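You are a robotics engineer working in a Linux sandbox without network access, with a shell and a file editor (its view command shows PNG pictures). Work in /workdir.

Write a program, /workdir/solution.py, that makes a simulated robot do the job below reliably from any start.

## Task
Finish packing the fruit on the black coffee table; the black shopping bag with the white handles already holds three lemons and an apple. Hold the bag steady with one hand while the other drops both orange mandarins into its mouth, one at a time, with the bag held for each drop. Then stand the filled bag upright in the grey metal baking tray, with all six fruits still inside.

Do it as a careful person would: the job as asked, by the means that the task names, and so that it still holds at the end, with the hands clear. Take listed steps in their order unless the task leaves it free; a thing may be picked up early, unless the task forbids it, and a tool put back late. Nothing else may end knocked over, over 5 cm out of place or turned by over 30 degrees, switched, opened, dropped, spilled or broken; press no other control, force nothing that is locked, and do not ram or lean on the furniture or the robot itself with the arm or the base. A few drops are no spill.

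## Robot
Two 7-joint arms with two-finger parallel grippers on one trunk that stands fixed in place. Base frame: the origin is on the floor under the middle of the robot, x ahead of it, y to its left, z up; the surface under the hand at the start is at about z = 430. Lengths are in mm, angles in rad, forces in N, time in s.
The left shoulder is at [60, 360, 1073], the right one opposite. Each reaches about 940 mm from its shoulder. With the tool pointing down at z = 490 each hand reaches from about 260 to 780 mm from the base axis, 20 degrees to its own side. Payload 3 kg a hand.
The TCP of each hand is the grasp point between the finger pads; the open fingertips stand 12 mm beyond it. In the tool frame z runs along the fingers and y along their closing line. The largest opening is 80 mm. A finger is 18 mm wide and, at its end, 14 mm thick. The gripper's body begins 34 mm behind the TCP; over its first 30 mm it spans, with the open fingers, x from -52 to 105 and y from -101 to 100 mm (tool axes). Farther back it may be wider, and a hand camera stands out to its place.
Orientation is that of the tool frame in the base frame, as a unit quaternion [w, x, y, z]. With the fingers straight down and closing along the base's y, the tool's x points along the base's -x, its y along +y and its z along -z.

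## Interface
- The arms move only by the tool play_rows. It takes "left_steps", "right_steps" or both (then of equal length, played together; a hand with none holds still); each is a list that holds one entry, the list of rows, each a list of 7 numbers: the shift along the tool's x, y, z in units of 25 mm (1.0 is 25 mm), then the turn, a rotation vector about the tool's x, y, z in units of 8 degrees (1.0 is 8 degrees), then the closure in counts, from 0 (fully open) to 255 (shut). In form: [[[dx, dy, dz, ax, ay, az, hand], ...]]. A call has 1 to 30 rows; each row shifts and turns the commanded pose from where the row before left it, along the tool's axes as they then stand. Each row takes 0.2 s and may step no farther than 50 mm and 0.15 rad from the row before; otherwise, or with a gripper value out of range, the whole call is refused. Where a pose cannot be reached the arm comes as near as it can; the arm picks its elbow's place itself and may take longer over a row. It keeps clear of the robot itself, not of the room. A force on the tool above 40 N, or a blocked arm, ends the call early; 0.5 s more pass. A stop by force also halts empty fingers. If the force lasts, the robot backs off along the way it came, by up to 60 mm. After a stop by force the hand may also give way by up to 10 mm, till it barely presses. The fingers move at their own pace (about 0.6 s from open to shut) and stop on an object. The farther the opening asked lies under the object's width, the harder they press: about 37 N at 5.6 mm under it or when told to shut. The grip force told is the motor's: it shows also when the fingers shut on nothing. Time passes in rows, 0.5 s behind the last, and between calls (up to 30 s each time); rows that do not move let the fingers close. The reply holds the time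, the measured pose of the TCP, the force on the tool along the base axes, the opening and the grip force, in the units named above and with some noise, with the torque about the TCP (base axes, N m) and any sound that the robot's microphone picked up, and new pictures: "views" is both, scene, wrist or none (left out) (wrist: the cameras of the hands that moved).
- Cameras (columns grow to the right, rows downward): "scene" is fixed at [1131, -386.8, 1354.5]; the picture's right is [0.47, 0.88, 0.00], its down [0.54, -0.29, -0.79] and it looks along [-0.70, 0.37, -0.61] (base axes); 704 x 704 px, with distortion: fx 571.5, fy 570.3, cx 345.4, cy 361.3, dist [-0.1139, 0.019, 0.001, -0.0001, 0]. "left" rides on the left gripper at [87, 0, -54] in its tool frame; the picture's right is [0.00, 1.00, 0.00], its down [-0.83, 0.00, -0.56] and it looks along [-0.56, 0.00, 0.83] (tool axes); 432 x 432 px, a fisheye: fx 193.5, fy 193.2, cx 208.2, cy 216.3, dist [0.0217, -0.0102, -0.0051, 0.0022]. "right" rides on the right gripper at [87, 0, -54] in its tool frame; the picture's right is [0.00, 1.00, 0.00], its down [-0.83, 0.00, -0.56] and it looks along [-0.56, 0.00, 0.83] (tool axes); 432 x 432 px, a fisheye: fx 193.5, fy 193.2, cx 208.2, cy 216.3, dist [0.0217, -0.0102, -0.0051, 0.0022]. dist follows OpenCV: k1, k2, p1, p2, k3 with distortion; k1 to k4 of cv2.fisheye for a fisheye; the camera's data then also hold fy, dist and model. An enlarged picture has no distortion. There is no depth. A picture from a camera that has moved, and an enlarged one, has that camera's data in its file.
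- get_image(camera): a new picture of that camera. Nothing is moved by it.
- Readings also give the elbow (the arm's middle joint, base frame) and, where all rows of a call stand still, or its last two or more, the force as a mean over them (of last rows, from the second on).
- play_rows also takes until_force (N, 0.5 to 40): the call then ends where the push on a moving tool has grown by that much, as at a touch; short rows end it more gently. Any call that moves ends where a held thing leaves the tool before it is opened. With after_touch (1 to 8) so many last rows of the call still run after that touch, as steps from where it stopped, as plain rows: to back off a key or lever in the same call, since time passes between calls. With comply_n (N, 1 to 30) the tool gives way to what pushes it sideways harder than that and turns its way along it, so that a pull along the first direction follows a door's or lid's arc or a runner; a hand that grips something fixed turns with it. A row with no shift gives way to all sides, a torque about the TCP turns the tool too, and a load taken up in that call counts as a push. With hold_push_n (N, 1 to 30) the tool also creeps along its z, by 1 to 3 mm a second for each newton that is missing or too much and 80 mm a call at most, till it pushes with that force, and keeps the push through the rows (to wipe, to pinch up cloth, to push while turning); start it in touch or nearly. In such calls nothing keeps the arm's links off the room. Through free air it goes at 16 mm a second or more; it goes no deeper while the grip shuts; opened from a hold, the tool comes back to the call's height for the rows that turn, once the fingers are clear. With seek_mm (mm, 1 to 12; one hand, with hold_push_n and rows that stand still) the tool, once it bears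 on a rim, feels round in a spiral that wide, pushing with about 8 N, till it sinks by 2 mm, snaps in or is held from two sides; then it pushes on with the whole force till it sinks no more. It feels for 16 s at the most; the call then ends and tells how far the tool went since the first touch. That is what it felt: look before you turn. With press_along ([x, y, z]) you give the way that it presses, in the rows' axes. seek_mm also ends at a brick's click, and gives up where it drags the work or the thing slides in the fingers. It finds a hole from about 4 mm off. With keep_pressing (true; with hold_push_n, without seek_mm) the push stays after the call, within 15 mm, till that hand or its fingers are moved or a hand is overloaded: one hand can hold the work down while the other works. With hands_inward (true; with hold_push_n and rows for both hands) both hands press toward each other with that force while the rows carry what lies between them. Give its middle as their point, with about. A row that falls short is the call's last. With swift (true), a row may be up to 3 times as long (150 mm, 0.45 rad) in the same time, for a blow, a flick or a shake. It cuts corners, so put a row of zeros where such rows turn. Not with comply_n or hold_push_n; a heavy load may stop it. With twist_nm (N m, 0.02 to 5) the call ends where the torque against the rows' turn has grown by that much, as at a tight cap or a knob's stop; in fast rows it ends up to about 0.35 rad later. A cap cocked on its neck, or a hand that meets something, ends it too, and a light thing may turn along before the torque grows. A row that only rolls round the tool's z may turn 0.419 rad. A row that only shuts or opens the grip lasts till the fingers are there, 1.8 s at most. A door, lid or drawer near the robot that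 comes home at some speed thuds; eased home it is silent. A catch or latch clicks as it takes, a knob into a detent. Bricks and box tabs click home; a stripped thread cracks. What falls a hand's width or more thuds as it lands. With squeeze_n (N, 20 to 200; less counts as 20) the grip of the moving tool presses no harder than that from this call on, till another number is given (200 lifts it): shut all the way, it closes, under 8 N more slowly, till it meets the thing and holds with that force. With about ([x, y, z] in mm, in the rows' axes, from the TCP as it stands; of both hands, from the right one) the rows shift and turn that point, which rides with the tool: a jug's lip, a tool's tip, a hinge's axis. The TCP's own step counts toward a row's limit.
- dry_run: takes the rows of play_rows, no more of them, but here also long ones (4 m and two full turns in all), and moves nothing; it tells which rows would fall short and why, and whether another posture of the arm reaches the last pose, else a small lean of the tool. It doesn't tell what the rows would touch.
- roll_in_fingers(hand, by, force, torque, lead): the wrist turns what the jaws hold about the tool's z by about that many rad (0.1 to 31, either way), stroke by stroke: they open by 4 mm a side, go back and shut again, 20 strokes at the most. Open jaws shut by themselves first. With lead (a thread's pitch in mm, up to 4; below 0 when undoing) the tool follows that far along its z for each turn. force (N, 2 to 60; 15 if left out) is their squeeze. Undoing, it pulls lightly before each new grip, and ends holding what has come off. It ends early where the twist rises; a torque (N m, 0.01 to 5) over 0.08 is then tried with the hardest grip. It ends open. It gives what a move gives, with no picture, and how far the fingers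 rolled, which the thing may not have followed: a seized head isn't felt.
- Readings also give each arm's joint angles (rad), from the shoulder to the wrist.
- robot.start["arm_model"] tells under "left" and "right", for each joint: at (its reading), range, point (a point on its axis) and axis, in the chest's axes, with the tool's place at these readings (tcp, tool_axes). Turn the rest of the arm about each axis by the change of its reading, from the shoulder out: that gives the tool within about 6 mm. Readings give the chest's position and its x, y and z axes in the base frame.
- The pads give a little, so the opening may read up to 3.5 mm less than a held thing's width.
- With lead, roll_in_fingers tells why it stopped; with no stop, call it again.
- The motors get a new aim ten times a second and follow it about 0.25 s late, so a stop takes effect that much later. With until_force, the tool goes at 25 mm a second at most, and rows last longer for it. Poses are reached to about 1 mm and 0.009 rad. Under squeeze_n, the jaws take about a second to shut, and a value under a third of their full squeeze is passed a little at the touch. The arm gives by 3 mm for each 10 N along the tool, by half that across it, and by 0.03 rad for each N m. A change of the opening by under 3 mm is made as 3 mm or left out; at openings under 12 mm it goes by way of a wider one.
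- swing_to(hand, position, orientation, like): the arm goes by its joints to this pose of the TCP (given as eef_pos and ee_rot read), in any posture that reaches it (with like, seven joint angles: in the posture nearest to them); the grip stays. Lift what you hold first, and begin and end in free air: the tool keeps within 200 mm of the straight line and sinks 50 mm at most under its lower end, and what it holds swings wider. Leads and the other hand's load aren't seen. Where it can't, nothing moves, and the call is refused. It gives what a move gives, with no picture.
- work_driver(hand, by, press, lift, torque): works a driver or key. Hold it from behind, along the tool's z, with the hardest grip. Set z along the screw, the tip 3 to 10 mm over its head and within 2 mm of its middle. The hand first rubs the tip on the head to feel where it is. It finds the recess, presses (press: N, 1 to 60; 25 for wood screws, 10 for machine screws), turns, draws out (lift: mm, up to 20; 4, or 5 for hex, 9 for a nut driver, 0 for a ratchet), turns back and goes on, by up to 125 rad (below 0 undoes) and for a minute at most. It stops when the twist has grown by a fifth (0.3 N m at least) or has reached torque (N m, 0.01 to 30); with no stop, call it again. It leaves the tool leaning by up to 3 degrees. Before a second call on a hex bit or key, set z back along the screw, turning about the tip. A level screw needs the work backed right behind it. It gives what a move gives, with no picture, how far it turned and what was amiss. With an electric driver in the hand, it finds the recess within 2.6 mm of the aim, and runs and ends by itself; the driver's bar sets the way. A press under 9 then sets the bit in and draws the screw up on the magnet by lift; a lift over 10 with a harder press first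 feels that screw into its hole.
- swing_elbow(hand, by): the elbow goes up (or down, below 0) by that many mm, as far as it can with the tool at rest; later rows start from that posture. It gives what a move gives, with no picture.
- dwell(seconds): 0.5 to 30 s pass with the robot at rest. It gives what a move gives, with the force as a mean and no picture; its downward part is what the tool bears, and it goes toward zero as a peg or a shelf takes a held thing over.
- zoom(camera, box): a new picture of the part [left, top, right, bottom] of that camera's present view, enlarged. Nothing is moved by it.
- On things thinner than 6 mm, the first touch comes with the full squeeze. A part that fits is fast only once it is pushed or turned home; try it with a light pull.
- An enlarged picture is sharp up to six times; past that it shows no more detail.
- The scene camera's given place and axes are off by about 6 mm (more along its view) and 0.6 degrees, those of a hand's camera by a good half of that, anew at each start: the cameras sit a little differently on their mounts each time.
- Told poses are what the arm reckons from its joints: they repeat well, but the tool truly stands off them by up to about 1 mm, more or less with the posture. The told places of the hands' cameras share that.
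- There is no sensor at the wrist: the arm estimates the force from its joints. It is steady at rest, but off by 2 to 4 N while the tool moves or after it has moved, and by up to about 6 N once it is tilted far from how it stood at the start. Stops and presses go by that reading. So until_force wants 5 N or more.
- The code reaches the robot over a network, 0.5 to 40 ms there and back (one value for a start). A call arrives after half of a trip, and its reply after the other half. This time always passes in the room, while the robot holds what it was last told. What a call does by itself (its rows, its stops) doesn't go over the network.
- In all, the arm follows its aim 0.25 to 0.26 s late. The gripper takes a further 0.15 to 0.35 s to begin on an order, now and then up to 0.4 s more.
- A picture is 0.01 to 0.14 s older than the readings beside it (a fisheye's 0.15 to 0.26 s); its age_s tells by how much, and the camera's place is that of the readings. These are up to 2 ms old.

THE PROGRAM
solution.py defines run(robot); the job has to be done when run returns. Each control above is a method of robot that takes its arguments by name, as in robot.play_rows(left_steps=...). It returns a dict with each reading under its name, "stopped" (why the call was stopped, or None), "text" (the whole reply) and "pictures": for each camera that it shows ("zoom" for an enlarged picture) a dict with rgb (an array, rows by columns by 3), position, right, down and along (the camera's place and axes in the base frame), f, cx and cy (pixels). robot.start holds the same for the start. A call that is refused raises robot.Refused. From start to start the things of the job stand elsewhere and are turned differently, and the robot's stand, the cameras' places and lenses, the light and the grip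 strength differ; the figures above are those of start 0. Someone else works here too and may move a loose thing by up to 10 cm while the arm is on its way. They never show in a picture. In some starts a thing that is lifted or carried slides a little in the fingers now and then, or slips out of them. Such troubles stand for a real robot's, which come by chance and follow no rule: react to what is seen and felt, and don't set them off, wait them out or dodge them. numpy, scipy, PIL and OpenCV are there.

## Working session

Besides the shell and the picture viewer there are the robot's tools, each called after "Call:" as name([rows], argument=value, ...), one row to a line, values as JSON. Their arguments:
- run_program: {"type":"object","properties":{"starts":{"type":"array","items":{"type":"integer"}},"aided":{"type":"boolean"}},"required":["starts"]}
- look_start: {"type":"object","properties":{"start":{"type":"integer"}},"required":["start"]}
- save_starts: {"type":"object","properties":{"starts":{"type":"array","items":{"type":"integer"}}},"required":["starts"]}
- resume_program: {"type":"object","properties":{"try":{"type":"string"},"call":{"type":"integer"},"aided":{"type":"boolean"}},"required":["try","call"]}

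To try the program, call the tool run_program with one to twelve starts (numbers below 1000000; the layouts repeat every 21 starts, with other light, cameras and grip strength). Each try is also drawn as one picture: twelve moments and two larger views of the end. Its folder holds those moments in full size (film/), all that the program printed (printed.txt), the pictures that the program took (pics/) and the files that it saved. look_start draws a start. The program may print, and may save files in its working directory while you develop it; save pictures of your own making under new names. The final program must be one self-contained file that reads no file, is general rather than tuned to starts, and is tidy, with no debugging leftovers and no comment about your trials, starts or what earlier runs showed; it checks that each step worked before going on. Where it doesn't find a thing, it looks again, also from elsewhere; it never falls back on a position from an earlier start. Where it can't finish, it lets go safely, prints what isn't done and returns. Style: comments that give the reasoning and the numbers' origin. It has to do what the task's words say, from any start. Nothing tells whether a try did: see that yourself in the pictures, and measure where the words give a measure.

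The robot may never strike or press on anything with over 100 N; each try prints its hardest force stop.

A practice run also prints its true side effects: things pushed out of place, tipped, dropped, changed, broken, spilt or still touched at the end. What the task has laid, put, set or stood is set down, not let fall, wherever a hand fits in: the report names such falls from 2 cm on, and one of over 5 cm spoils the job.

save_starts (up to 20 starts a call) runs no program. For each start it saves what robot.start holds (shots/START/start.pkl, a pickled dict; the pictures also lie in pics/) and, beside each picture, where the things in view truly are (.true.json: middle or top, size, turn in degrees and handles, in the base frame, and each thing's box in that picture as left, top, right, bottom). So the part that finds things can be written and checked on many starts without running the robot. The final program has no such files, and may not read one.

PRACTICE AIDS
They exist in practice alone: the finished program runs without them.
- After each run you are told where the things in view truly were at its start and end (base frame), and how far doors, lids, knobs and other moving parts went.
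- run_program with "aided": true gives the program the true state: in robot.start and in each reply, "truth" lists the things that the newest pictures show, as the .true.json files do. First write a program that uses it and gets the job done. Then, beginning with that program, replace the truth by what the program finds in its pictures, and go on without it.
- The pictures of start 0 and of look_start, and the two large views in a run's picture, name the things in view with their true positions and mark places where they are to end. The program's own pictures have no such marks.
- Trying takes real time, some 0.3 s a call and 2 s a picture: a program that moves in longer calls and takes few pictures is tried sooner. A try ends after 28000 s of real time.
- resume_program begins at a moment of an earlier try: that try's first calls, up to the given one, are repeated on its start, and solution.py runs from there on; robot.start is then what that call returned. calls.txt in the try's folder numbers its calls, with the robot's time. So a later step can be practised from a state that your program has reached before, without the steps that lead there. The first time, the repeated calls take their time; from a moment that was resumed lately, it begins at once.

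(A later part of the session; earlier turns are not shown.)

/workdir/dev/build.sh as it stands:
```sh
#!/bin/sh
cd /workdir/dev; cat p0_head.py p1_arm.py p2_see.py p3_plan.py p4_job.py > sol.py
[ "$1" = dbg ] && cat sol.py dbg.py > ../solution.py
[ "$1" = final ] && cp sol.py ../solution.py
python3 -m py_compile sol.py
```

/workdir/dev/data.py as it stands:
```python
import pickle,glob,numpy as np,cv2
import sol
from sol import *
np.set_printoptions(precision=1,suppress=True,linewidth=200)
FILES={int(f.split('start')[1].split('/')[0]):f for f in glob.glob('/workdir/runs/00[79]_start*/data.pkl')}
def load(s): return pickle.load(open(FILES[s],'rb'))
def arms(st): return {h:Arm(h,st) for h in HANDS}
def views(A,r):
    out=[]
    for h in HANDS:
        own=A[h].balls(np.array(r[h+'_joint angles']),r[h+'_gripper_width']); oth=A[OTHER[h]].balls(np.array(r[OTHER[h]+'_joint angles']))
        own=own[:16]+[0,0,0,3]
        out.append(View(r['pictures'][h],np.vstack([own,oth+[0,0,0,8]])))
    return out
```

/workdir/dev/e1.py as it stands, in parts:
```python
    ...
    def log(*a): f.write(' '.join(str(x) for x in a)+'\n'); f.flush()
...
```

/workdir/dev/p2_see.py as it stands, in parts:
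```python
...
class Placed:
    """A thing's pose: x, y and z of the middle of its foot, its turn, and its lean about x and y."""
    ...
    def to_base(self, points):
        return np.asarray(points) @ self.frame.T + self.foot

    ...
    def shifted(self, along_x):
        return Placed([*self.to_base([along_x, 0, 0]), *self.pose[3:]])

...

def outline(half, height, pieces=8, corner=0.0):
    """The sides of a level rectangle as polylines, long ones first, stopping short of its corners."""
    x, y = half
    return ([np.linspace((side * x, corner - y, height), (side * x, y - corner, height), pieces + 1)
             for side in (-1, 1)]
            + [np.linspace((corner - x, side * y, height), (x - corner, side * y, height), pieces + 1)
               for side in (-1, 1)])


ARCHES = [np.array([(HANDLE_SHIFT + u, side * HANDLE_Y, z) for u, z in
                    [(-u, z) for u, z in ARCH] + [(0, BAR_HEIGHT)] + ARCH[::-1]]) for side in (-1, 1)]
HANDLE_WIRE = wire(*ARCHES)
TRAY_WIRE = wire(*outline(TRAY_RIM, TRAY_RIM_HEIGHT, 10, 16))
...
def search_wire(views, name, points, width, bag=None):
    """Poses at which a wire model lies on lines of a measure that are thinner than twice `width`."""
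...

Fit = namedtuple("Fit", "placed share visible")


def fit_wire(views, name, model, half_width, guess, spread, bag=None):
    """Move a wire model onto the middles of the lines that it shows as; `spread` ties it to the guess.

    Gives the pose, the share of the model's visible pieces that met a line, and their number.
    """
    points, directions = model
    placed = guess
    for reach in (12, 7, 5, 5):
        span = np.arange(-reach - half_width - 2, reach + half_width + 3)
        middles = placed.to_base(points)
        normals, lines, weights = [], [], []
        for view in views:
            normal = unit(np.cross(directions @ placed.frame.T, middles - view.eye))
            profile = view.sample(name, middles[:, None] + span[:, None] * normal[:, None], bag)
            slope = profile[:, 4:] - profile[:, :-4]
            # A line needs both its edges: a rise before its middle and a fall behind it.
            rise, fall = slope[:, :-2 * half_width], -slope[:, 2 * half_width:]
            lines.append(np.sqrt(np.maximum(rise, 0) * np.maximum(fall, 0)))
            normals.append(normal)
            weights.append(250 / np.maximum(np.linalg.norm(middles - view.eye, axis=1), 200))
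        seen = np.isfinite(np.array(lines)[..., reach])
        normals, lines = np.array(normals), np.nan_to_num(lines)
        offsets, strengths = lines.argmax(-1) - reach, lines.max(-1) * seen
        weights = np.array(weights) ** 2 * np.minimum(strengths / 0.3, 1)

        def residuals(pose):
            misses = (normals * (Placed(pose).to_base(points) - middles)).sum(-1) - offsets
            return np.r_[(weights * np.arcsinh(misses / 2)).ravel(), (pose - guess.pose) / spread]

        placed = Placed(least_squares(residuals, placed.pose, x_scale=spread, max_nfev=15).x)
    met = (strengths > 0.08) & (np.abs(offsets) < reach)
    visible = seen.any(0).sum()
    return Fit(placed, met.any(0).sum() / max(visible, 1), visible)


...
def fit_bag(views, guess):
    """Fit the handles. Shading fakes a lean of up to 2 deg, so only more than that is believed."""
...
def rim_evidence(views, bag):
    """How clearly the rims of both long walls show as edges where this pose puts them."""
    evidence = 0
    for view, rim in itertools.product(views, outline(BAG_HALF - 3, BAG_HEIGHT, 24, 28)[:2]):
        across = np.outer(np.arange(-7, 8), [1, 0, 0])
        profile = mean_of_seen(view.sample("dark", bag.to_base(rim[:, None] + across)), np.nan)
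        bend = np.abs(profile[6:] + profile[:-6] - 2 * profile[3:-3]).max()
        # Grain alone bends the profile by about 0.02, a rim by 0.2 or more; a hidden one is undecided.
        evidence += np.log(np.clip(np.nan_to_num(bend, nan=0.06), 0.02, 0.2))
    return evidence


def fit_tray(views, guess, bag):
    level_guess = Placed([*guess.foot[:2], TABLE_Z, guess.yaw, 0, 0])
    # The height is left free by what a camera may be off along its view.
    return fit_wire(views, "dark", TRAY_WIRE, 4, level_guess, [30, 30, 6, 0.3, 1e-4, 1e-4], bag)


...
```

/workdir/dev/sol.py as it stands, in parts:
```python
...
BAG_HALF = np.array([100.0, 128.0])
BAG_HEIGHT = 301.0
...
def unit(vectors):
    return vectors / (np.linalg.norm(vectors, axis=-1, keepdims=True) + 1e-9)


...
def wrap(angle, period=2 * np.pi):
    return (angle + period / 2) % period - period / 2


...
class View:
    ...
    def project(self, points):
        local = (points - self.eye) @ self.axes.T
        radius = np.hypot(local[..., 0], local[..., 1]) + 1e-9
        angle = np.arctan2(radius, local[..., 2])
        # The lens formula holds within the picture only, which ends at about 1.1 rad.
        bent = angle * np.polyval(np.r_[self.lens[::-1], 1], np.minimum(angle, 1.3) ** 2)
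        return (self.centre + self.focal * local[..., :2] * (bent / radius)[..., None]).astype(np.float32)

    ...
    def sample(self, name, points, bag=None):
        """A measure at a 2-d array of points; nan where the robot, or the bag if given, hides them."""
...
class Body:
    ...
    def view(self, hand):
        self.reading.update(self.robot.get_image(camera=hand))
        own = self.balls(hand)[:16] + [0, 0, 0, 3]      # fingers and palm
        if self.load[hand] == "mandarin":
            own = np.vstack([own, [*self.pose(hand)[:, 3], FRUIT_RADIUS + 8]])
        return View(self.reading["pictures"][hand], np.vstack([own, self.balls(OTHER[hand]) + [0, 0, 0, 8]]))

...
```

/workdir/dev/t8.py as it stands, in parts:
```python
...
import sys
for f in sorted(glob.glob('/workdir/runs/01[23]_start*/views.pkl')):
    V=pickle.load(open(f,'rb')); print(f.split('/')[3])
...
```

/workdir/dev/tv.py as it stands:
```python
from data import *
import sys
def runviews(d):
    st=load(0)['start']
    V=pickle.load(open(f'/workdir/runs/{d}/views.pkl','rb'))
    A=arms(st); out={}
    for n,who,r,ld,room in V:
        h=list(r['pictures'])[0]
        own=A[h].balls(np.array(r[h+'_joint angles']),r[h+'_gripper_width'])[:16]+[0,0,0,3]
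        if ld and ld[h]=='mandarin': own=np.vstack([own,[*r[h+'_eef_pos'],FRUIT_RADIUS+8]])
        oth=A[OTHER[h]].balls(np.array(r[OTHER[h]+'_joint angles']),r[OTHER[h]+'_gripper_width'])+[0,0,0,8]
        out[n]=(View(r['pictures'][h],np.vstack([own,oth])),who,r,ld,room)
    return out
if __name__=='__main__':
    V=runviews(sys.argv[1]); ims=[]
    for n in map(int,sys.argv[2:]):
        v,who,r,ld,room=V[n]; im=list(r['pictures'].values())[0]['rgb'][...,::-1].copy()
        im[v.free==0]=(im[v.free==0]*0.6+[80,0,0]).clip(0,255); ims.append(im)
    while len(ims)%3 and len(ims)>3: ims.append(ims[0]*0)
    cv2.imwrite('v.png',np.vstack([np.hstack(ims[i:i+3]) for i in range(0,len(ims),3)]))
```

```bash
cd /workdir
for s in 6 10; do echo "== $s"; grep -v 'fit_tray -\|centre_fruit' runs/013_start$s/log.txt | grep -B5 'SETBACK the bag is no' | sed 's/ q\[[^]]*\]//g; s/STOP.*hand)/STOP/; s/ m\[[^]]*\]//g' | cut -c1-170; done; grep -B200 'SETBACK cannot find the tray' runs/013_start10/log.txt | grep 'fit_tray (' | cut -c1-100; for s in 1 2 3 4 5 6 7 8 9 10; do echo -n "$s: "; grep -c 'look_from<survey' runs/013_start$s/log.txt; grep -A12 -m1 'view<survey' runs/013_start$s/log.txt | grep -m1 'fit_tray ('; grep 'fit_tray (' runs/013_start$s/log.txt | tail -1; done
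```

```text
== 6
70 t122 play_ approach<grasp_bag<carry<stand_in_tray  | l [490, 464, 857] w80.1 F[0, 0, 0] | r [409, 158, 862] w79.8 F[0, 0, 1] 
71 t125 play_ approach<grasp_bag<carry<stand_in_tray  | l [462, 437, 798] w80.1 F[0, 0, 1] | r [423, 186, 798] w79.8 F[0, 1, 2] 
72 t125 get_i view<see_bag<grasp_bag<carry<stand_in_tray  left s[441, 312, 619, 0, 0] b[574, -137, 439, 174, 0] 
73 t125 get_i view<see_bag<grasp_bag<carry<stand_in_tray  right s[441, 312, 619, 0, 0] b[574, -137, 439, 174, 0] 
     fit_bag ([441.4, 312.6, 425.4, 0.5, 0.0], 0.79, 24)
SETBACK the bag is no longer where it was
--
94 t162 play_ approach<grasp_bag<carry<stand_in_tray  | l [492, 464, 858] w80.1 F[1, 0, 0] | r [411, 158, 862] w79.8 F[-1, 2, 2] 
95 t165 play_ approach<grasp_bag<carry<stand_in_tray  | l [463, 437, 798] w80.1 F[0, 0, -1] | r [425, 186, 798] w79.8 F[0, 1, 2] 
96 t165 get_i view<see_bag<grasp_bag<carry<stand_in_tray  left s[441, 312, 619, 0, 0] b[574, -137, 439, 174, 0] 
97 t165 get_i view<see_bag<grasp_bag<carry<stand_in_tray  right s[441, 312, 619, 0, 0] b[574, -137, 439, 174, 0] 
     fit_bag ([441.3, 312.4, 426.3, 0.4, 0.0], 0.75, 24)
SETBACK the bag is no longer where it was
== 10
116 t180 play_ approach<grasp_bag<carry<stand_in_tray  | l [428, 490, 867] w80.0 F[1, -1, 1] | r [452, 160, 848] w80.0 F[2, 0, 0] 
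117 t184 play_ approach<grasp_bag<carry<stand_in_tray  | l [429, 453, 806] w80.0 F[0, -1, 1] | r [448, 205, 794] w80.0 F[3, -1, 1] 
118 t184 get_i view<see_bag<grasp_bag<carry<stand_in_tray  left s[441, 357, 619, 0, 0] b[527, -328, 439, -96, 0] 
119 t184 get_i view<see_bag<grasp_bag<carry<stand_in_tray  right s[441, 357, 619, 0, 0] b[527, -328, 439, -96, 0] 
     fit_bag ([445.6, 344.8, 425.3, 3.8, 2.5], 0.67, 24)
SETBACK the bag is no longer where it was
     fit_tray ([557.6, -386.9, 429.5, 83.5, 0.0], 0.62, 40)
     fit_tray ([524.8, -323.4, 432.4, -6.4, 0.0], 0.75, 40)
     fit_tray ([569.8, -284.0, 429.4, 83.9, 0.0], 0.62, 40)
     fit_tray ([524.8, -323.4, 432.5, -6.3, 0.0], 0.78, 40)
     fit_tray ([524.6, -323.5, 432.7, -6.1, 0.0], 0.78, 40)
1: 0
     fit_tray ([600.0, -352.0, 430.9, 6.3, 0.0], 1.0, 40)
     fit_tray ([603.3, -351.7, 428.8, 6.9, 0.0], 1.0, 40)
2: 64
     fit_tray ([623.0, -242.2, 431.4, -7.0, 0.0], 0.8, 40)
     fit_tray ([624.4, -240.9, 430.9, -7.2, 0.0], 0.95, 40)
3: 0
     fit_tray ([540.3, -262.3, 431.4, 0.8, 0.0], 0.8, 40)
     fit_tray ([542.1, -262.8, 433.5, 0.2, 0.0], 0.97, 40)
4: 0
     fit_tray ([444.3, -296.3, 431.8, -90.5, 0.0], 0.97, 40)
     fit_tray ([447.0, -294.6, 431.0, -90.9, 0.0], 1.0, 40)
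5: 0
     fit_tray ([579.2, -252.3, 430.8, 66.7, 0.0], 1.0, 40)
     fit_tray ([586.2, -251.8, 430.5, 66.4, 0.0], 1.0, 40)
6: 0
     fit_tray ([572.5, -143.7, 431.5, 84.2, 0.0], 0.95, 40)
     fit_tray ([575.8, -135.3, 425.7, 83.9, 0.0], 1.0, 40)
7: 0
     fit_tray ([580.2, -282.4, 431.0, 8.6, 0.0], 0.9, 40)
     fit_tray ([579.3, -289.0, 431.6, 8.3, 0.0], 1.0, 29)
8: 8
     fit_tray ([587.0, 231.9, 430.8, 6.3, 0.0], 0.97, 40)
     fit_tray ([585.7, 255.3, 433.4, 6.6, 0.0], 0.84, 31)
9: 0
     fit_tray ([530.3, -213.1, 431.2, -0.2, 0.0], 0.93, 40)
     fit_tray ([535.2, -209.7, 437.5, 0.3, 0.0], 0.95, 40)
10: 44
     fit_tray ([524.4, -328.2, 434.6, -6.1, 0.0], 1.0, 38)
```

```bash
cd /workdir/dev; grep -v 'fit_tray\|centre_fruit' ../runs/013_start10/log.txt | sed -n '/^11[2-5] /,/^118/p' | cut -c1-150 | head -12; grep 'get_i' ../runs/013_start10/log.txt | cut -c1-60 | head -12; python3 tv.py 013_start10 3 4 7 114 115 118
```

```text
112 t178 swing enter<carry<stand_in_tray  | r [445, 148, 930] w80.0 F[3, 0, 0] dq0.02 dp0.6 q[0.05, 0.5, 0.87, 2.19, 0.29, 0.18, 0.49] 
113 t179 play_ enter<carry<stand_in_tray  | r [445, 148, 880] w80.0 F[1, 1, 0] 
114 t179 get_i view<see_bag<grasp_bag<carry<stand_in_tray  left s[441, 357, 619, 0, 0] m[495, 338, 458, 176, 180] m[376, 315, 462, -100, 104] b[527, -
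115 t179 get_i view<see_bag<grasp_bag<carry<stand_in_tray  right s[441, 357, 619, 0, 0] m[495, 338, 458, 176, 180] m[376, 315, 462, -100, 104] b[527, 
     fit_bag ([437.4, 348.8, 431.4, 4.2, 3.1], 0.96, 24)
116 t180 play_ approach<grasp_bag<carry<stand_in_tray  | l [428, 490, 867] w80.0 F[1, -1, 1] | r [452, 160, 848] w80.0 F[2, 0, 0] 
117 t184 play_ approach<grasp_bag<carry<stand_in_tray  | l [429, 453, 806] w80.0 F[0, -1, 1] q[-0.32, 0.23, -0.06, 2.59, 0.89, 0.72, -1.1] | r [448, 2
118 t184 get_i view<see_bag<grasp_bag<carry<stand_in_tray  left s[441, 357, 619, 0, 0] m[495, 338, 458, 176, 180] m[376, 315, 462, -100, 104] b[527, -
3 t4 get_i view<survey  left s[440, 330, 619, 0, 0] m[600, 1
4 t4 get_i view<survey  right s[440, 330, 619, 0, 0] m[600, 
7 t8 get_i view<look_from<survey  right s[440, 330, 619, 0, 
12 t14 get_i view<look_from<survey  right s[440, 330, 619, 0
17 t21 get_i view<look_from<survey  left s[440, 330, 619, 0,
22 t28 get_i view<look_from<survey  right s[440, 330, 619, 0
27 t34 get_i view<look_from<survey  left s[440, 330, 619, 0,
32 t42 get_i view<look_from<survey  right s[440, 330, 619, 0
37 t50 get_i view<look_from<survey  left s[440, 330, 619, 0,
42 t58 get_i view<look_from<survey  right s[440, 330, 619, 0
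45 t61 get_i view<survey  left s[440, 330, 619, 0, 0] m[600,
46 t61 get_i view<survey  right s[440, 330, 619, 0, 0] m[600
```

View /workdir/dev/v.png

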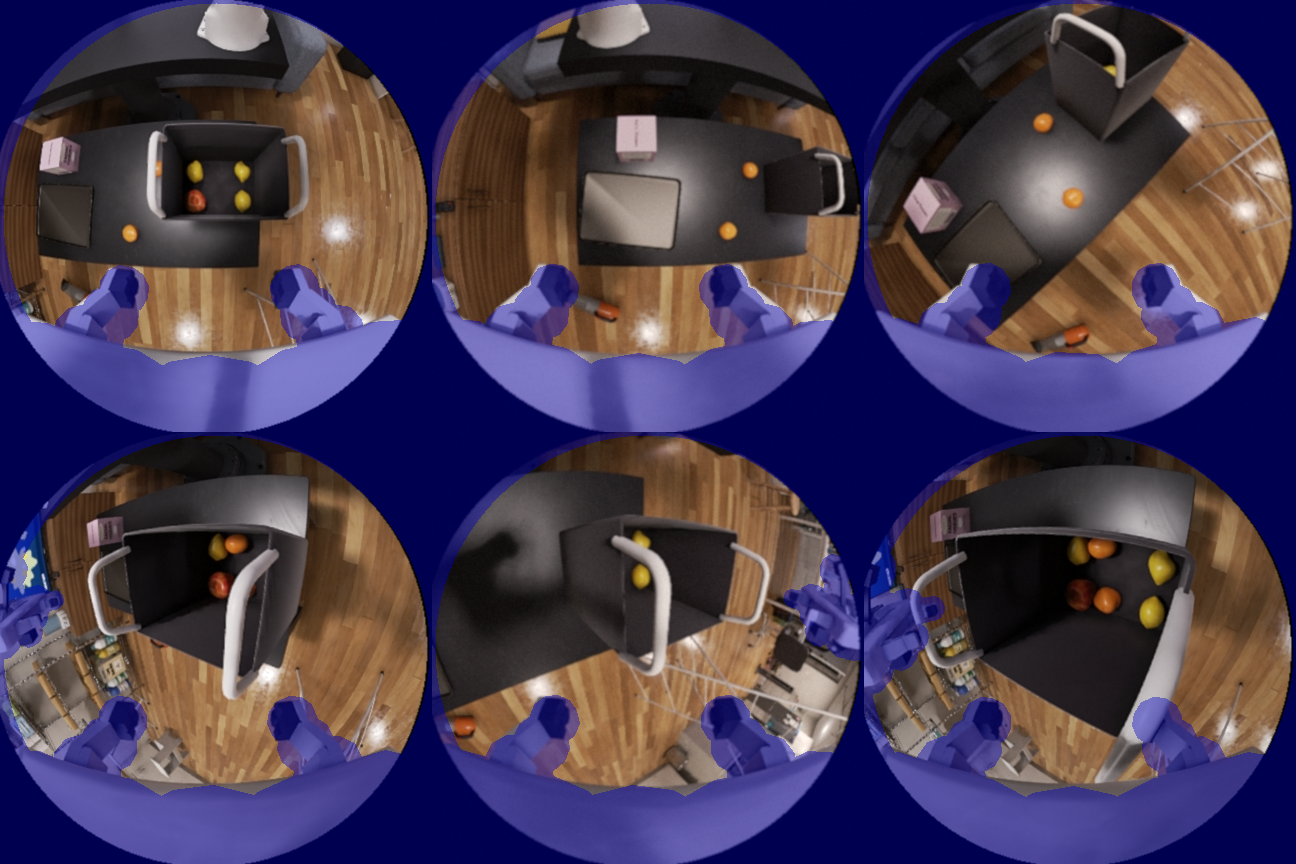

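```bash
cd /workdir/dev; python3 - <<'EOF'
s=open('p2_see.py').read()
s=s.replace("    visible = seen.any(0).sum()\n","    visible = seen.any(0).sum()\n    fit_wire.info = strengths, offsets, seen\n")
open('p2_see.py','w').write(s)
EOF
./build.sh; cat > sets.py <<'EOF'
from tv import *
def T(r,name):
    t=[t for t in r['truth'] if t['name']==name]; return t[0] if t else None
def bagp(t): return Placed([*t['centre'][:2],t['centre'][2]-189,np.radians(t['yaw']),0,0])
def trayp(t): return Placed([*t['centre'][:2],430,np.radians(t['yaw']+90),0,0])
def sets(pattern='01[23]_start*',old=True):
    """(name, kind, views, bag truth, tray truth)"""
    if old:
      for s in sorted(FILES):
        d=load(s); A=arms(d['start']); b=bagp(d['T']['shopping bag'][0]); t=trayp(d['T']['baking sheet'][0])
        yield f'o{s}','survey',views(A,d['survey']),b,t
    for f in sorted(glob.glob(f'/workdir/runs/{pattern}/views.pkl')):
        name=f.split('/')[3]; V=runviews(name); groups=[]; b=t=None
        for n,(v,who,r,ld,room) in V.items():
            tb,tt=T(r,'shopping bag'),T(r,'baking sheet')
            b=tb or b; t=tt or t
            if b is None or t is None: continue
            h=list(r['pictures'])[0]; z=r[h+'_eef_pos'][2]
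            kind=('survey' if who.startswith('view<survey') else 'extra' if 'survey' in who else 'tray' if 'measure_tray' in who else ('hover' if z>830 else 'grip') if 'see_bag' in who else 'carry' if who.startswith('view<carry') else 'end' if who.startswith('view<stand') else 'other')
            if groups and groups[-1][1]==kind and n-groups[-1][5]<=(5 if kind=='tray' else 1): groups[-1][2].append(v); groups[-1][5]=n
            else: groups.append([f'{name[1:3]}s{name[9:]}:{n}',kind,[v],b,t,n])
        for g in groups:
            if g[3]['tilt']<3: yield g[0],g[1],g[2],bagp(g[3]),trayp(g[4])
EOF
cat > t11.py <<'EOF'
from sets import *
import sys
what=sys.argv[1]; rng=np.random.default_rng(0); R=[]
for name,kind,V,b,t in sets():
    if what=='bag' and kind in('survey','hover','grip','carry','end'):
        G=[b]+[Placed(b.pose+[*(rng.uniform(20,70)*unit(rng.normal(size=2))),0,rng.normal()*.1,0,0]) for _ in range(3)]
        if kind=='survey': G+=[g.shifted(-9) for g in search_wire(V,'white',HANDLE_WIRE[0]-[9,0,0],16)]
        for i,g in enumerate(G):
            f=fit_bag(V,g); e=np.linalg.norm((f.placed.to_base([9,0,371])-b.to_base([9,0,371]))[:2]); R.append((name,kind,i,e,np.degrees(wrap(f.placed.yaw-b.yaw,np.pi)),f.share,fit_wire.info))
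    if what=='tray' and kind in('survey','extra','tray','carry','end'):
        G=[t]+[Placed(t.pose+[*(rng.uniform(20,90)*unit(rng.normal(size=2))),0,rng.normal()*.1,0,0]) for _ in range(3)]
        if kind in('survey','tray'): G+=search_wire(V,'dark',TRAY_WIRE[0],12,b)
        for i,g in enumerate(G):
            f=fit_tray(V,g,b); e=np.linalg.norm((f.placed.foot-t.foot)[:2]); R.append((name,kind,i,e,np.degrees(wrap(f.placed.yaw-t.yaw,np.pi)),f.share,fit_wire.info))
pickle.dump(R,open(f'fits_{what}.pkl','wb'))
EOF
time (python3 t11.py bag & python3 t11.py tray; wait)
cat > t12.py <<'EOF'
from data import *
def scores(share,info):
    st,off,seen=info; vis=seen.any(0)
    def q(k,o): return np.minimum(st/k,1)*(np.abs(off)<=o)
    n=max(vis.sum(),1)
    return [share,q(.3,2).max(0).sum()/n,q(.3,3).max(0).sum()/n,q(.3,3).sum()/max(seen.sum(),1),q(.15,3).sum()/max(seen.sum(),1),q(.6,3).sum()/max(seen.sum(),1),vis.sum()]
np.set_printoptions(precision=2)
for what in('bag','tray'):
    R=pickle.load(open(f'fits_{what}.pkl','rb'))
    for kind in ('survey','extra','tray','hover','grip','carry','end'):
        r=[x for x in R if x[1]==kind]
        if not r: continue
        tr=np.array([scores(*x[5:]) for x in r if x[2]==0]); fa=np.array([scores(*x[5:]) for x in r if x[3]>14 or abs(x[4])>6])
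        print(what,kind,len(tr),len(fa),'err',np.percentile([x[3] for x in r if x[2]==0],[50,90,100])); print('  true min',tr.min(0),'p10',np.percentile(tr,10,axis=0)); print('  fals max',fa.max(0),'p95',np.percentile(fa,95,axis=0))
EOF
python3 t12.py
```

```text
bag survey 41 152 err [ 2.99  6.4  14.93]
  true min [ 0.88  0.64  0.79  0.58  0.61  0.45 14.  ] p10 [ 0.92  0.87  0.91  0.63  0.66  0.53 24.  ]
  fals max [ 1.    0.91  0.91  0.91  0.93  0.74 24.  ] p95 [ 0.75  0.57  0.66  0.51  0.55  0.46 24.  ]
bag hover 26 61 err [2.72 4.56 7.03]
  true min [ 0.88  0.79  0.79  0.63  0.64  0.56 24.  ] p10 [ 0.92  0.83  0.89  0.65  0.66  0.59 24.  ]
  fals max [ 0.83  0.66  0.73  0.64  0.65  0.58 24.  ] p95 [ 0.75  0.6   0.67  0.51  0.54  0.47 24.  ]
bag grip 26 66 err [3.45 5.64 9.25]
  true min [ 0.79  0.68  0.73  0.53  0.55  0.42 21.  ] p10 [ 0.83  0.72  0.75  0.56  0.61  0.48 24.  ]
  fals max [ 0.88  0.69  0.81  0.81  0.88  0.66 24.  ] p95 [ 0.86  0.63  0.69  0.68  0.73  0.59 24.  ]
bag carry 31 88 err [ 5.38 13.96 19.91]
  true min [ 0.59  0.53  0.53  0.56  0.59  0.47 13.  ] p10 [ 0.74  0.56  0.65  0.58  0.62  0.48 16.  ]
  fals max [ 0.94  0.76  0.78  0.66  0.7   0.55 24.  ] p95 [ 0.84  0.62  0.72  0.59  0.66  0.45 23.  ]
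bag end 9 16 err [2.95 3.98 4.09]
  true min [ 0.88  0.79  0.8   0.46  0.46  0.45 24.  ] p10 [ 0.91  0.83  0.83  0.5   0.51  0.47 24.  ]
  fals max [ 0.79  0.56  0.61  0.36  0.4   0.33 24.  ] p95 [ 0.7   0.49  0.58  0.33  0.39  0.28 24.  ]
tray survey 41 237 err [5.25 7.2  9.18]
  true min [ 0.5   0.47  0.5   0.36  0.36  0.33 39.  ] p10 [ 0.75  0.54  0.62  0.48  0.5   0.4  40.  ]
  fals max [ 0.97  0.83  0.91  0.64  0.77  0.55 40.  ] p95 [ 0.57  0.47  0.5   0.42  0.46  0.34 40.  ]
tray extra 14 42 err [ 7.61 12.31 15.18]
  true min [ 0.5   0.18  0.28  0.28  0.33  0.14 24.  ] p10 [ 0.51  0.28  0.37  0.37  0.43  0.22 27.2 ]
  fals max [ 0.65  0.56  0.57  0.57  0.63  0.49 40.  ] p95 [ 0.6   0.43  0.48  0.48  0.53  0.43 40.  ]
tray tray 15 83 err [3.03 3.71 4.54]
  true min [ 0.95  0.53  0.88  0.64  0.64  0.64 38.  ] p10 [ 0.96  0.57  0.9   0.67  0.67  0.67 38.8 ]
  fals max [ 0.88  0.67  0.69  0.66  0.71  0.61 40.  ] p95 [ 0.62  0.52  0.57  0.5   0.53  0.48 40.  ]
tray carry 31 84 err [ 5.6   9.47 12.75]
  true min [ 0.57  0.43  0.49  0.49  0.5   0.35 15.  ] p10 [ 0.69  0.58  0.63  0.63  0.65  0.53 17.  ]
  fals max [ 1.    0.94  0.94  0.94  0.98  0.94 39.  ] p95 [ 0.78  0.77  0.77  0.77  0.78  0.71 30.  ]
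tray end 9 26 err [5.06 8.04 8.56]
  true min [ 0.46  0.41  0.47  0.47  0.47  0.37 23.  ] p10 [ 0.64  0.45  0.48  0.48  0.51  0.38 23.8 ]
  fals max [ 0.74  0.5   0.62  0.62  0.73  0.41 31.  ] p95 [ 0.6   0.38  0.52  0.41  0.45  0.33 29.5 ]
real	1m0.871s
user	1m39.089s
sys	0m3.581s
```

```bash
cd /workdir/dev; cat > t13.py <<'EOF'
from sets import *
R=pickle.load(open('fits_tray.pkl','rb'))
low=[(x[5],x[0],x[1]) for x in R if x[2]==0 and x[1] in('survey',)]; low.sort(); print(low[:10])
hi=sorted([(round(x[5],2),x[0],x[1],round(x[3]),round(x[4])) for x in R if (x[3]>14 or abs(x[4])>6) and x[1] in('survey','tray')])[::-1]; print(hi[:10])
want=[n for _,n,_ in low[:7]]+[hi[0][1],hi[1][1],hi[3][1]]
ims=[]
g=np.stack(np.meshgrid(np.arange(-165,165,1.5),np.arange(-210,210,1.5),[13.],indexing='ij'),-1)[:,:,0]
for name,kind,V,b,t in sets():
    if name in want:
        for v in V[:2]:
            im=np.exp(-v.sample('dark',t.to_base(g),b)/2); im=np.nan_to_num(np.log(im/10)/np.log(16)*255).clip(0,255).astype(np.uint8)
            cv2.putText(im,name,(3,14),0,.5,255); ims.append(im)
while len(ims)%5: ims.append(ims[0]*0)
cv2.imwrite('v.png',np.vstack([np.hstack(ims[i:i+5]) for i in range(0,len(ims),5)]))
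EOF
python3 t13.py
```

```text
[(np.float64(0.5), '13s10:123', 'survey'), (np.float64(0.5), '13s10:3', 'survey'), (np.float64(0.575), '13s10:45', 'survey'), (np.float64(0.625), 'o10', 'survey'), (np.float64(0.75), '12s0:3', 'survey'), (np.float64(0.75), 'o0', 'survey'), (np.float64(0.75), 'o22', 'survey'), (np.float64(0.8), '13s2:158', 'survey'), (np.float64(0.8), '13s3:3', 'survey'), (np.float64(0.825), '13s2:3', 'survey')]
[(np.float64(0.98), '13s8:3', 'survey', 19, 0), (np.float64(0.88), '12s0:60', 'tray', 18, 0), (np.float64(0.77), 'o21', 'survey', 654, 9), (np.float64(0.77), 'o0', 'survey', 653, 11), (np.float64(0.71), 'o17', 'survey', 677, 75), (np.float64(0.68), '13s7:64', 'tray', 61, 90), (np.float64(0.68), '13s10:127', 'tray', 15, 0), (np.float64(0.67), 'o0', 'survey', 711, -80), (np.float64(0.65), 'o17', 'survey', 30, -15), (np.float64(0.65), '13s8:78', 'tray', 61, -90)]
```

View /workdir/dev/v.png

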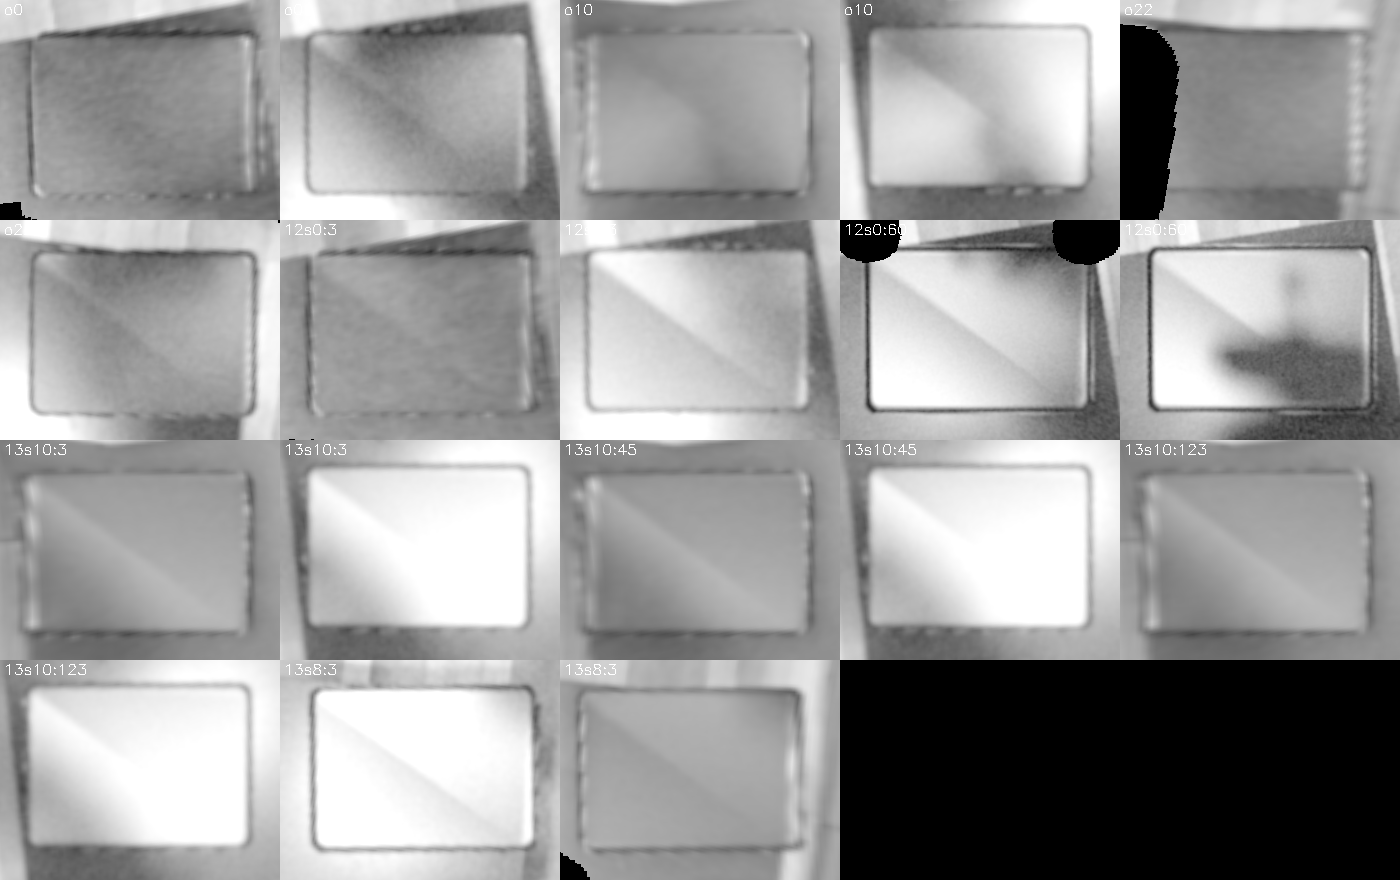

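```bash
cd /workdir/dev; cat > moved.py <<'EOF'
import pickle,glob,sys,numpy as np
for f in sorted(glob.glob(f'/workdir/runs/{sys.argv[1]}/views.pkl')):
    V=pickle.load(open(f,'rb')); seen={}; o=''
    for n,who,r,ld,room in V:
        for t in r.get('truth',[]):
            c=np.array(t['centre'])
            if t['name'] in('lemon','apple') or (t['name']=='mandarin' and c[2]>456): continue
            L=seen.setdefault(t['name'],[])
            if all(np.linalg.norm(c-x)>12 for x in L):
                L.append(c)
                if len(L)>(2 if t['name']=='mandarin' else 1) and (t['name']!='shopping bag' or len(L)<3): o+=' %s@%d%s%s'%(t['name'][:4],n,who.split('<')[1][:6],c.astype(int).tolist())
    print(f.split('/')[3],o[:300])
EOF
python3 moved.py '01[23]_*'
python3 - <<'EOF'
s=open('p2_see.py').read()
a=s.index('def outline'); b=s.index('ARCHES = ')
s=s[:a]+'''def outline(half, height, pieces=8, corner=0.0):
    """The sides of a level rectangle as polylines, anticlockwise, stopping short of its corners."""
    x, y = half
    sides = [np.linspace((x, corner - y, height), (x, y - corner, height), pieces + 1),
             np.linspace((x - corner, y, height), (corner - x, y, height), pieces + 1)]
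    return sides + [side * [-1, -1, 1] for side in sides]


'''+s[b:]
s=s.replace("outline(BAG_HALF - 3, BAG_HEIGHT, 24, 28)[:2]","outline(BAG_HALF - 3, BAG_HEIGHT, 24, 28)[::2]")
s=s.replace("def fit_wire(views, name, model, half_width, guess, spread, bag=None):","def fit_wire(views, name, model, half_width, guess, spread, bag=None, lone=0.0):")
s=s.replace("normal = unit(np.cross(directions @ placed.frame.T, middles - view.eye))","normal = unit(np.cross(middles - view.eye, directions @ placed.frame.T))")
s=s.replace('''            rise, fall = slope[:, :-2 * half_width], -slope[:, 2 * half_width:]
            lines.append(np.sqrt(np.maximum(rise, 0) * np.maximum(fall, 0)))
''','''            rise, fall = np.maximum(slope[:, :-2 * half_width], 0), np.maximum(-slope[:, 2 * half_width:], 0)
            lines.append(np.sqrt(rise * np.maximum(fall, lone * rise)))
''')
s=s.replace("1e-4, 1e-4], bag)","1e-4, 1e-4], bag, LONE)")
s=s.replace("Fit = namedtuple","LONE=0.2\nFit = namedtuple")
open('p2_see.py','w').write(s)
EOF
./build.sh; sed -i 's/^what=sys.argv\[1\];/sol.LONE=float(sys.argv[2]); what=sys.argv[1];/; s/fits_{what}.pkl/fits_{what}{sys.argv[2]}.pkl/' t11.py; sed -i "s/for what in('bag','tray'):/import sys\nfor what in sys.argv[1:]:/; s/if x\[3\]>14 or abs(x\[4\])>6/if (x[3]>14 or abs(x[4])>6) and x[3]<450/" t12.py; (python3 t11.py tray 0.1 & python3 t11.py tray 0.3; wait); python3 t12.py tray0.1 tray0.3
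```

```text
012_start0  shop@80carry[432, 30, 652]
013_start1  shop@70carry[529, 22, 653]
013_start10  shop@71pick[440, 343, 624]
013_start2  shop@74survey[530, 304, 804]
013_start3  shop@70carry[505, 47, 652]
013_start4  shop@70carry[468, -3, 647]
013_start5  shop@14survey[440, 332, 618]
013_start6  shop@21pick[441, 306, 623]
013_start7  mand@21see_ba[506, 15, 454] shop@84carry[482, 142, 647]
013_start8  mand@21pick[533, -15, 454] mand@35see_ba[504, -112, 454] shop@98carry[660, -130, 647]
013_start9  shop@70carry[501, 99, 652]
tray0.1 survey 41 212 err [4.81 6.72 7.86]
  true min [ 0.6   0.4   0.48  0.34  0.36  0.27 39.  ] p10 [ 0.75  0.52  0.66  0.48  0.51  0.4  40.  ]
  fals max [ 0.97  0.81  0.91  0.65  0.66  0.55 40.  ] p95 [ 0.55  0.47  0.51  0.39  0.42  0.33 40.  ]
tray0.1 extra 14 42 err [ 6.73 10.35 15.1 ]
  true min [ 0.5   0.17  0.25  0.25  0.31  0.13 24.  ] p10 [ 0.51  0.25  0.37  0.37  0.44  0.21 27.2 ]
  fals max [ 0.72  0.59  0.61  0.61  0.7   0.51 40.  ] p95 [ 0.65  0.42  0.45  0.45  0.53  0.41 40.  ]
tray0.1 tray 15 71 err [3.03 3.64 4.54]
  true min [ 0.95  0.53  0.9   0.64  0.64  0.64 38.  ] p10 [ 0.96  0.63  0.92  0.67  0.67  0.67 38.8 ]
  fals max [ 0.9   0.68  0.69  0.66  0.72  0.61 40.  ] p95 [ 0.65  0.54  0.59  0.51  0.54  0.48 40.  ]
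tray0.1 carry 31 83 err [ 5.6   9.43 12.75]
  true min [ 0.64  0.43  0.49  0.49  0.5   0.35 15.  ] p10 [ 0.69  0.58  0.64  0.64  0.65  0.53 17.  ]
  fals max [ 1.    0.94  0.94  0.94  0.98  0.94 39.  ] p95 [ 0.82  0.77  0.81  0.81  0.83  0.74 30.  ]
tray0.1 end 9 26 err [5.06 8.04 8.56]
  true min [ 0.46  0.41  0.47  0.47  0.47  0.37 23.  ] p10 [ 0.64  0.45  0.48  0.48  0.51  0.38 23.8 ]
  fals max [ 0.78  0.5   0.62  0.62  0.72  0.41 31.  ] p95 [ 0.6   0.38  0.49  0.4   0.45  0.32 29.5 ]
tray0.3 survey 41 210 err [4.72 6.72 7.89]
  true min [ 0.65  0.49  0.56  0.35  0.36  0.28 39.  ] p10 [ 0.82  0.57  0.68  0.49  0.53  0.41 40.  ]
  fals max [ 0.97  0.83  0.91  0.67  0.68  0.57 40.  ] p95 [ 0.57  0.48  0.52  0.4   0.44  0.35 40.  ]
tray0.3 extra 14 42 err [ 6.31 10.1  15.23]
  true min [ 0.5   0.14  0.3   0.3   0.37  0.15 24.  ] p10 [ 0.55  0.28  0.4   0.4   0.42  0.26 27.2 ]
  fals max [ 0.75  0.62  0.64  0.64  0.74  0.53 40.  ] p95 [ 0.67  0.4   0.48  0.48  0.54  0.43 40.  ]
tray0.3 tray 15 71 err [2.63 3.43 4.7 ]
  true min [ 0.95  0.53  0.9   0.63  0.63  0.63 38.  ] p10 [ 0.96  0.63  0.94  0.63  0.63  0.63 38.8 ]
  fals max [ 0.95  0.7   0.72  0.66  0.75  0.61 40.  ] p95 [ 0.68  0.55  0.61  0.52  0.57  0.49 40.  ]
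tray0.3 carry 31 85 err [ 5.6   9.55 11.3 ]
  true min [ 0.61  0.38  0.53  0.53  0.54  0.42 15.  ] p10 [ 0.74  0.59  0.65  0.65  0.66  0.55 17.  ]
  fals max [ 1.    0.93  0.94  0.94  0.99  0.94 39.  ] p95 [ 0.83  0.81  0.81  0.81  0.82  0.73 30.  ]
tray0.3 end 9 26 err [5.15 8.38 8.84]
  true min [ 0.46  0.41  0.41  0.41  0.44  0.31 24.  ] p10 [ 0.67  0.45  0.45  0.45  0.46  0.37 24.  ]
  fals max [ 0.58  0.38  0.51  0.39  0.42  0.31 31.  ] p95 [ 0.55  0.36  0.37  0.36  0.41  0.31 29.5 ]
```

```bash
cd /workdir/dev; cat > t14.py <<'EOF'
from sets import *
ims=[]
g=np.stack(np.meshgrid(np.arange(-100,100,2.),np.arange(-128,128,2.),[32.],indexing='ij'),-1)[:,:,0]
for f in sorted(glob.glob('/workdir/runs/01[23]_start*/views.pkl')):
    name=f.split('/')[3]
    for n,(v,who,r,ld,room) in runviews(name).items():
        if 'look_from<drop' not in who: continue
        b=Placed(room[1]); rgb=list(r['pictures'].values())[0]['rgb']
        im=cv2.remap(rgb,v.project(b.to_base(g)),None,cv2.INTER_LINEAR)
        s=cv2.GaussianBlur(im.astype(np.float32),(0,0),1); R,G,B=cv2.split(s)
        warm=np.clip((R-B)/(R+B+30)*6-0.7,0,1); hue=(G-B)/np.maximum(R-B,1)
        h=cv2.applyColorMap((hue.clip(0,1)*255).astype(np.uint8),cv2.COLORMAP_JET)*(warm>.5)[...,None]
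        im=(255*(im[...,::-1]/255)**.6).astype(np.uint8).copy(); cv2.putText(im,name[9:]+':%d'%n,(2,10),0,.35,(255,255,255)); ims.append(np.hstack([im,h.astype(np.uint8)]))
while len(ims)%4: ims.append(ims[0]*0)
cv2.imwrite('v.png',cv2.resize(np.vstack([np.hstack(ims[i:i+4]) for i in range(0,len(ims),4)]),None,fx=1.5,fy=1.5))
EOF
python3 t14.py
```

```text
(no output)
```

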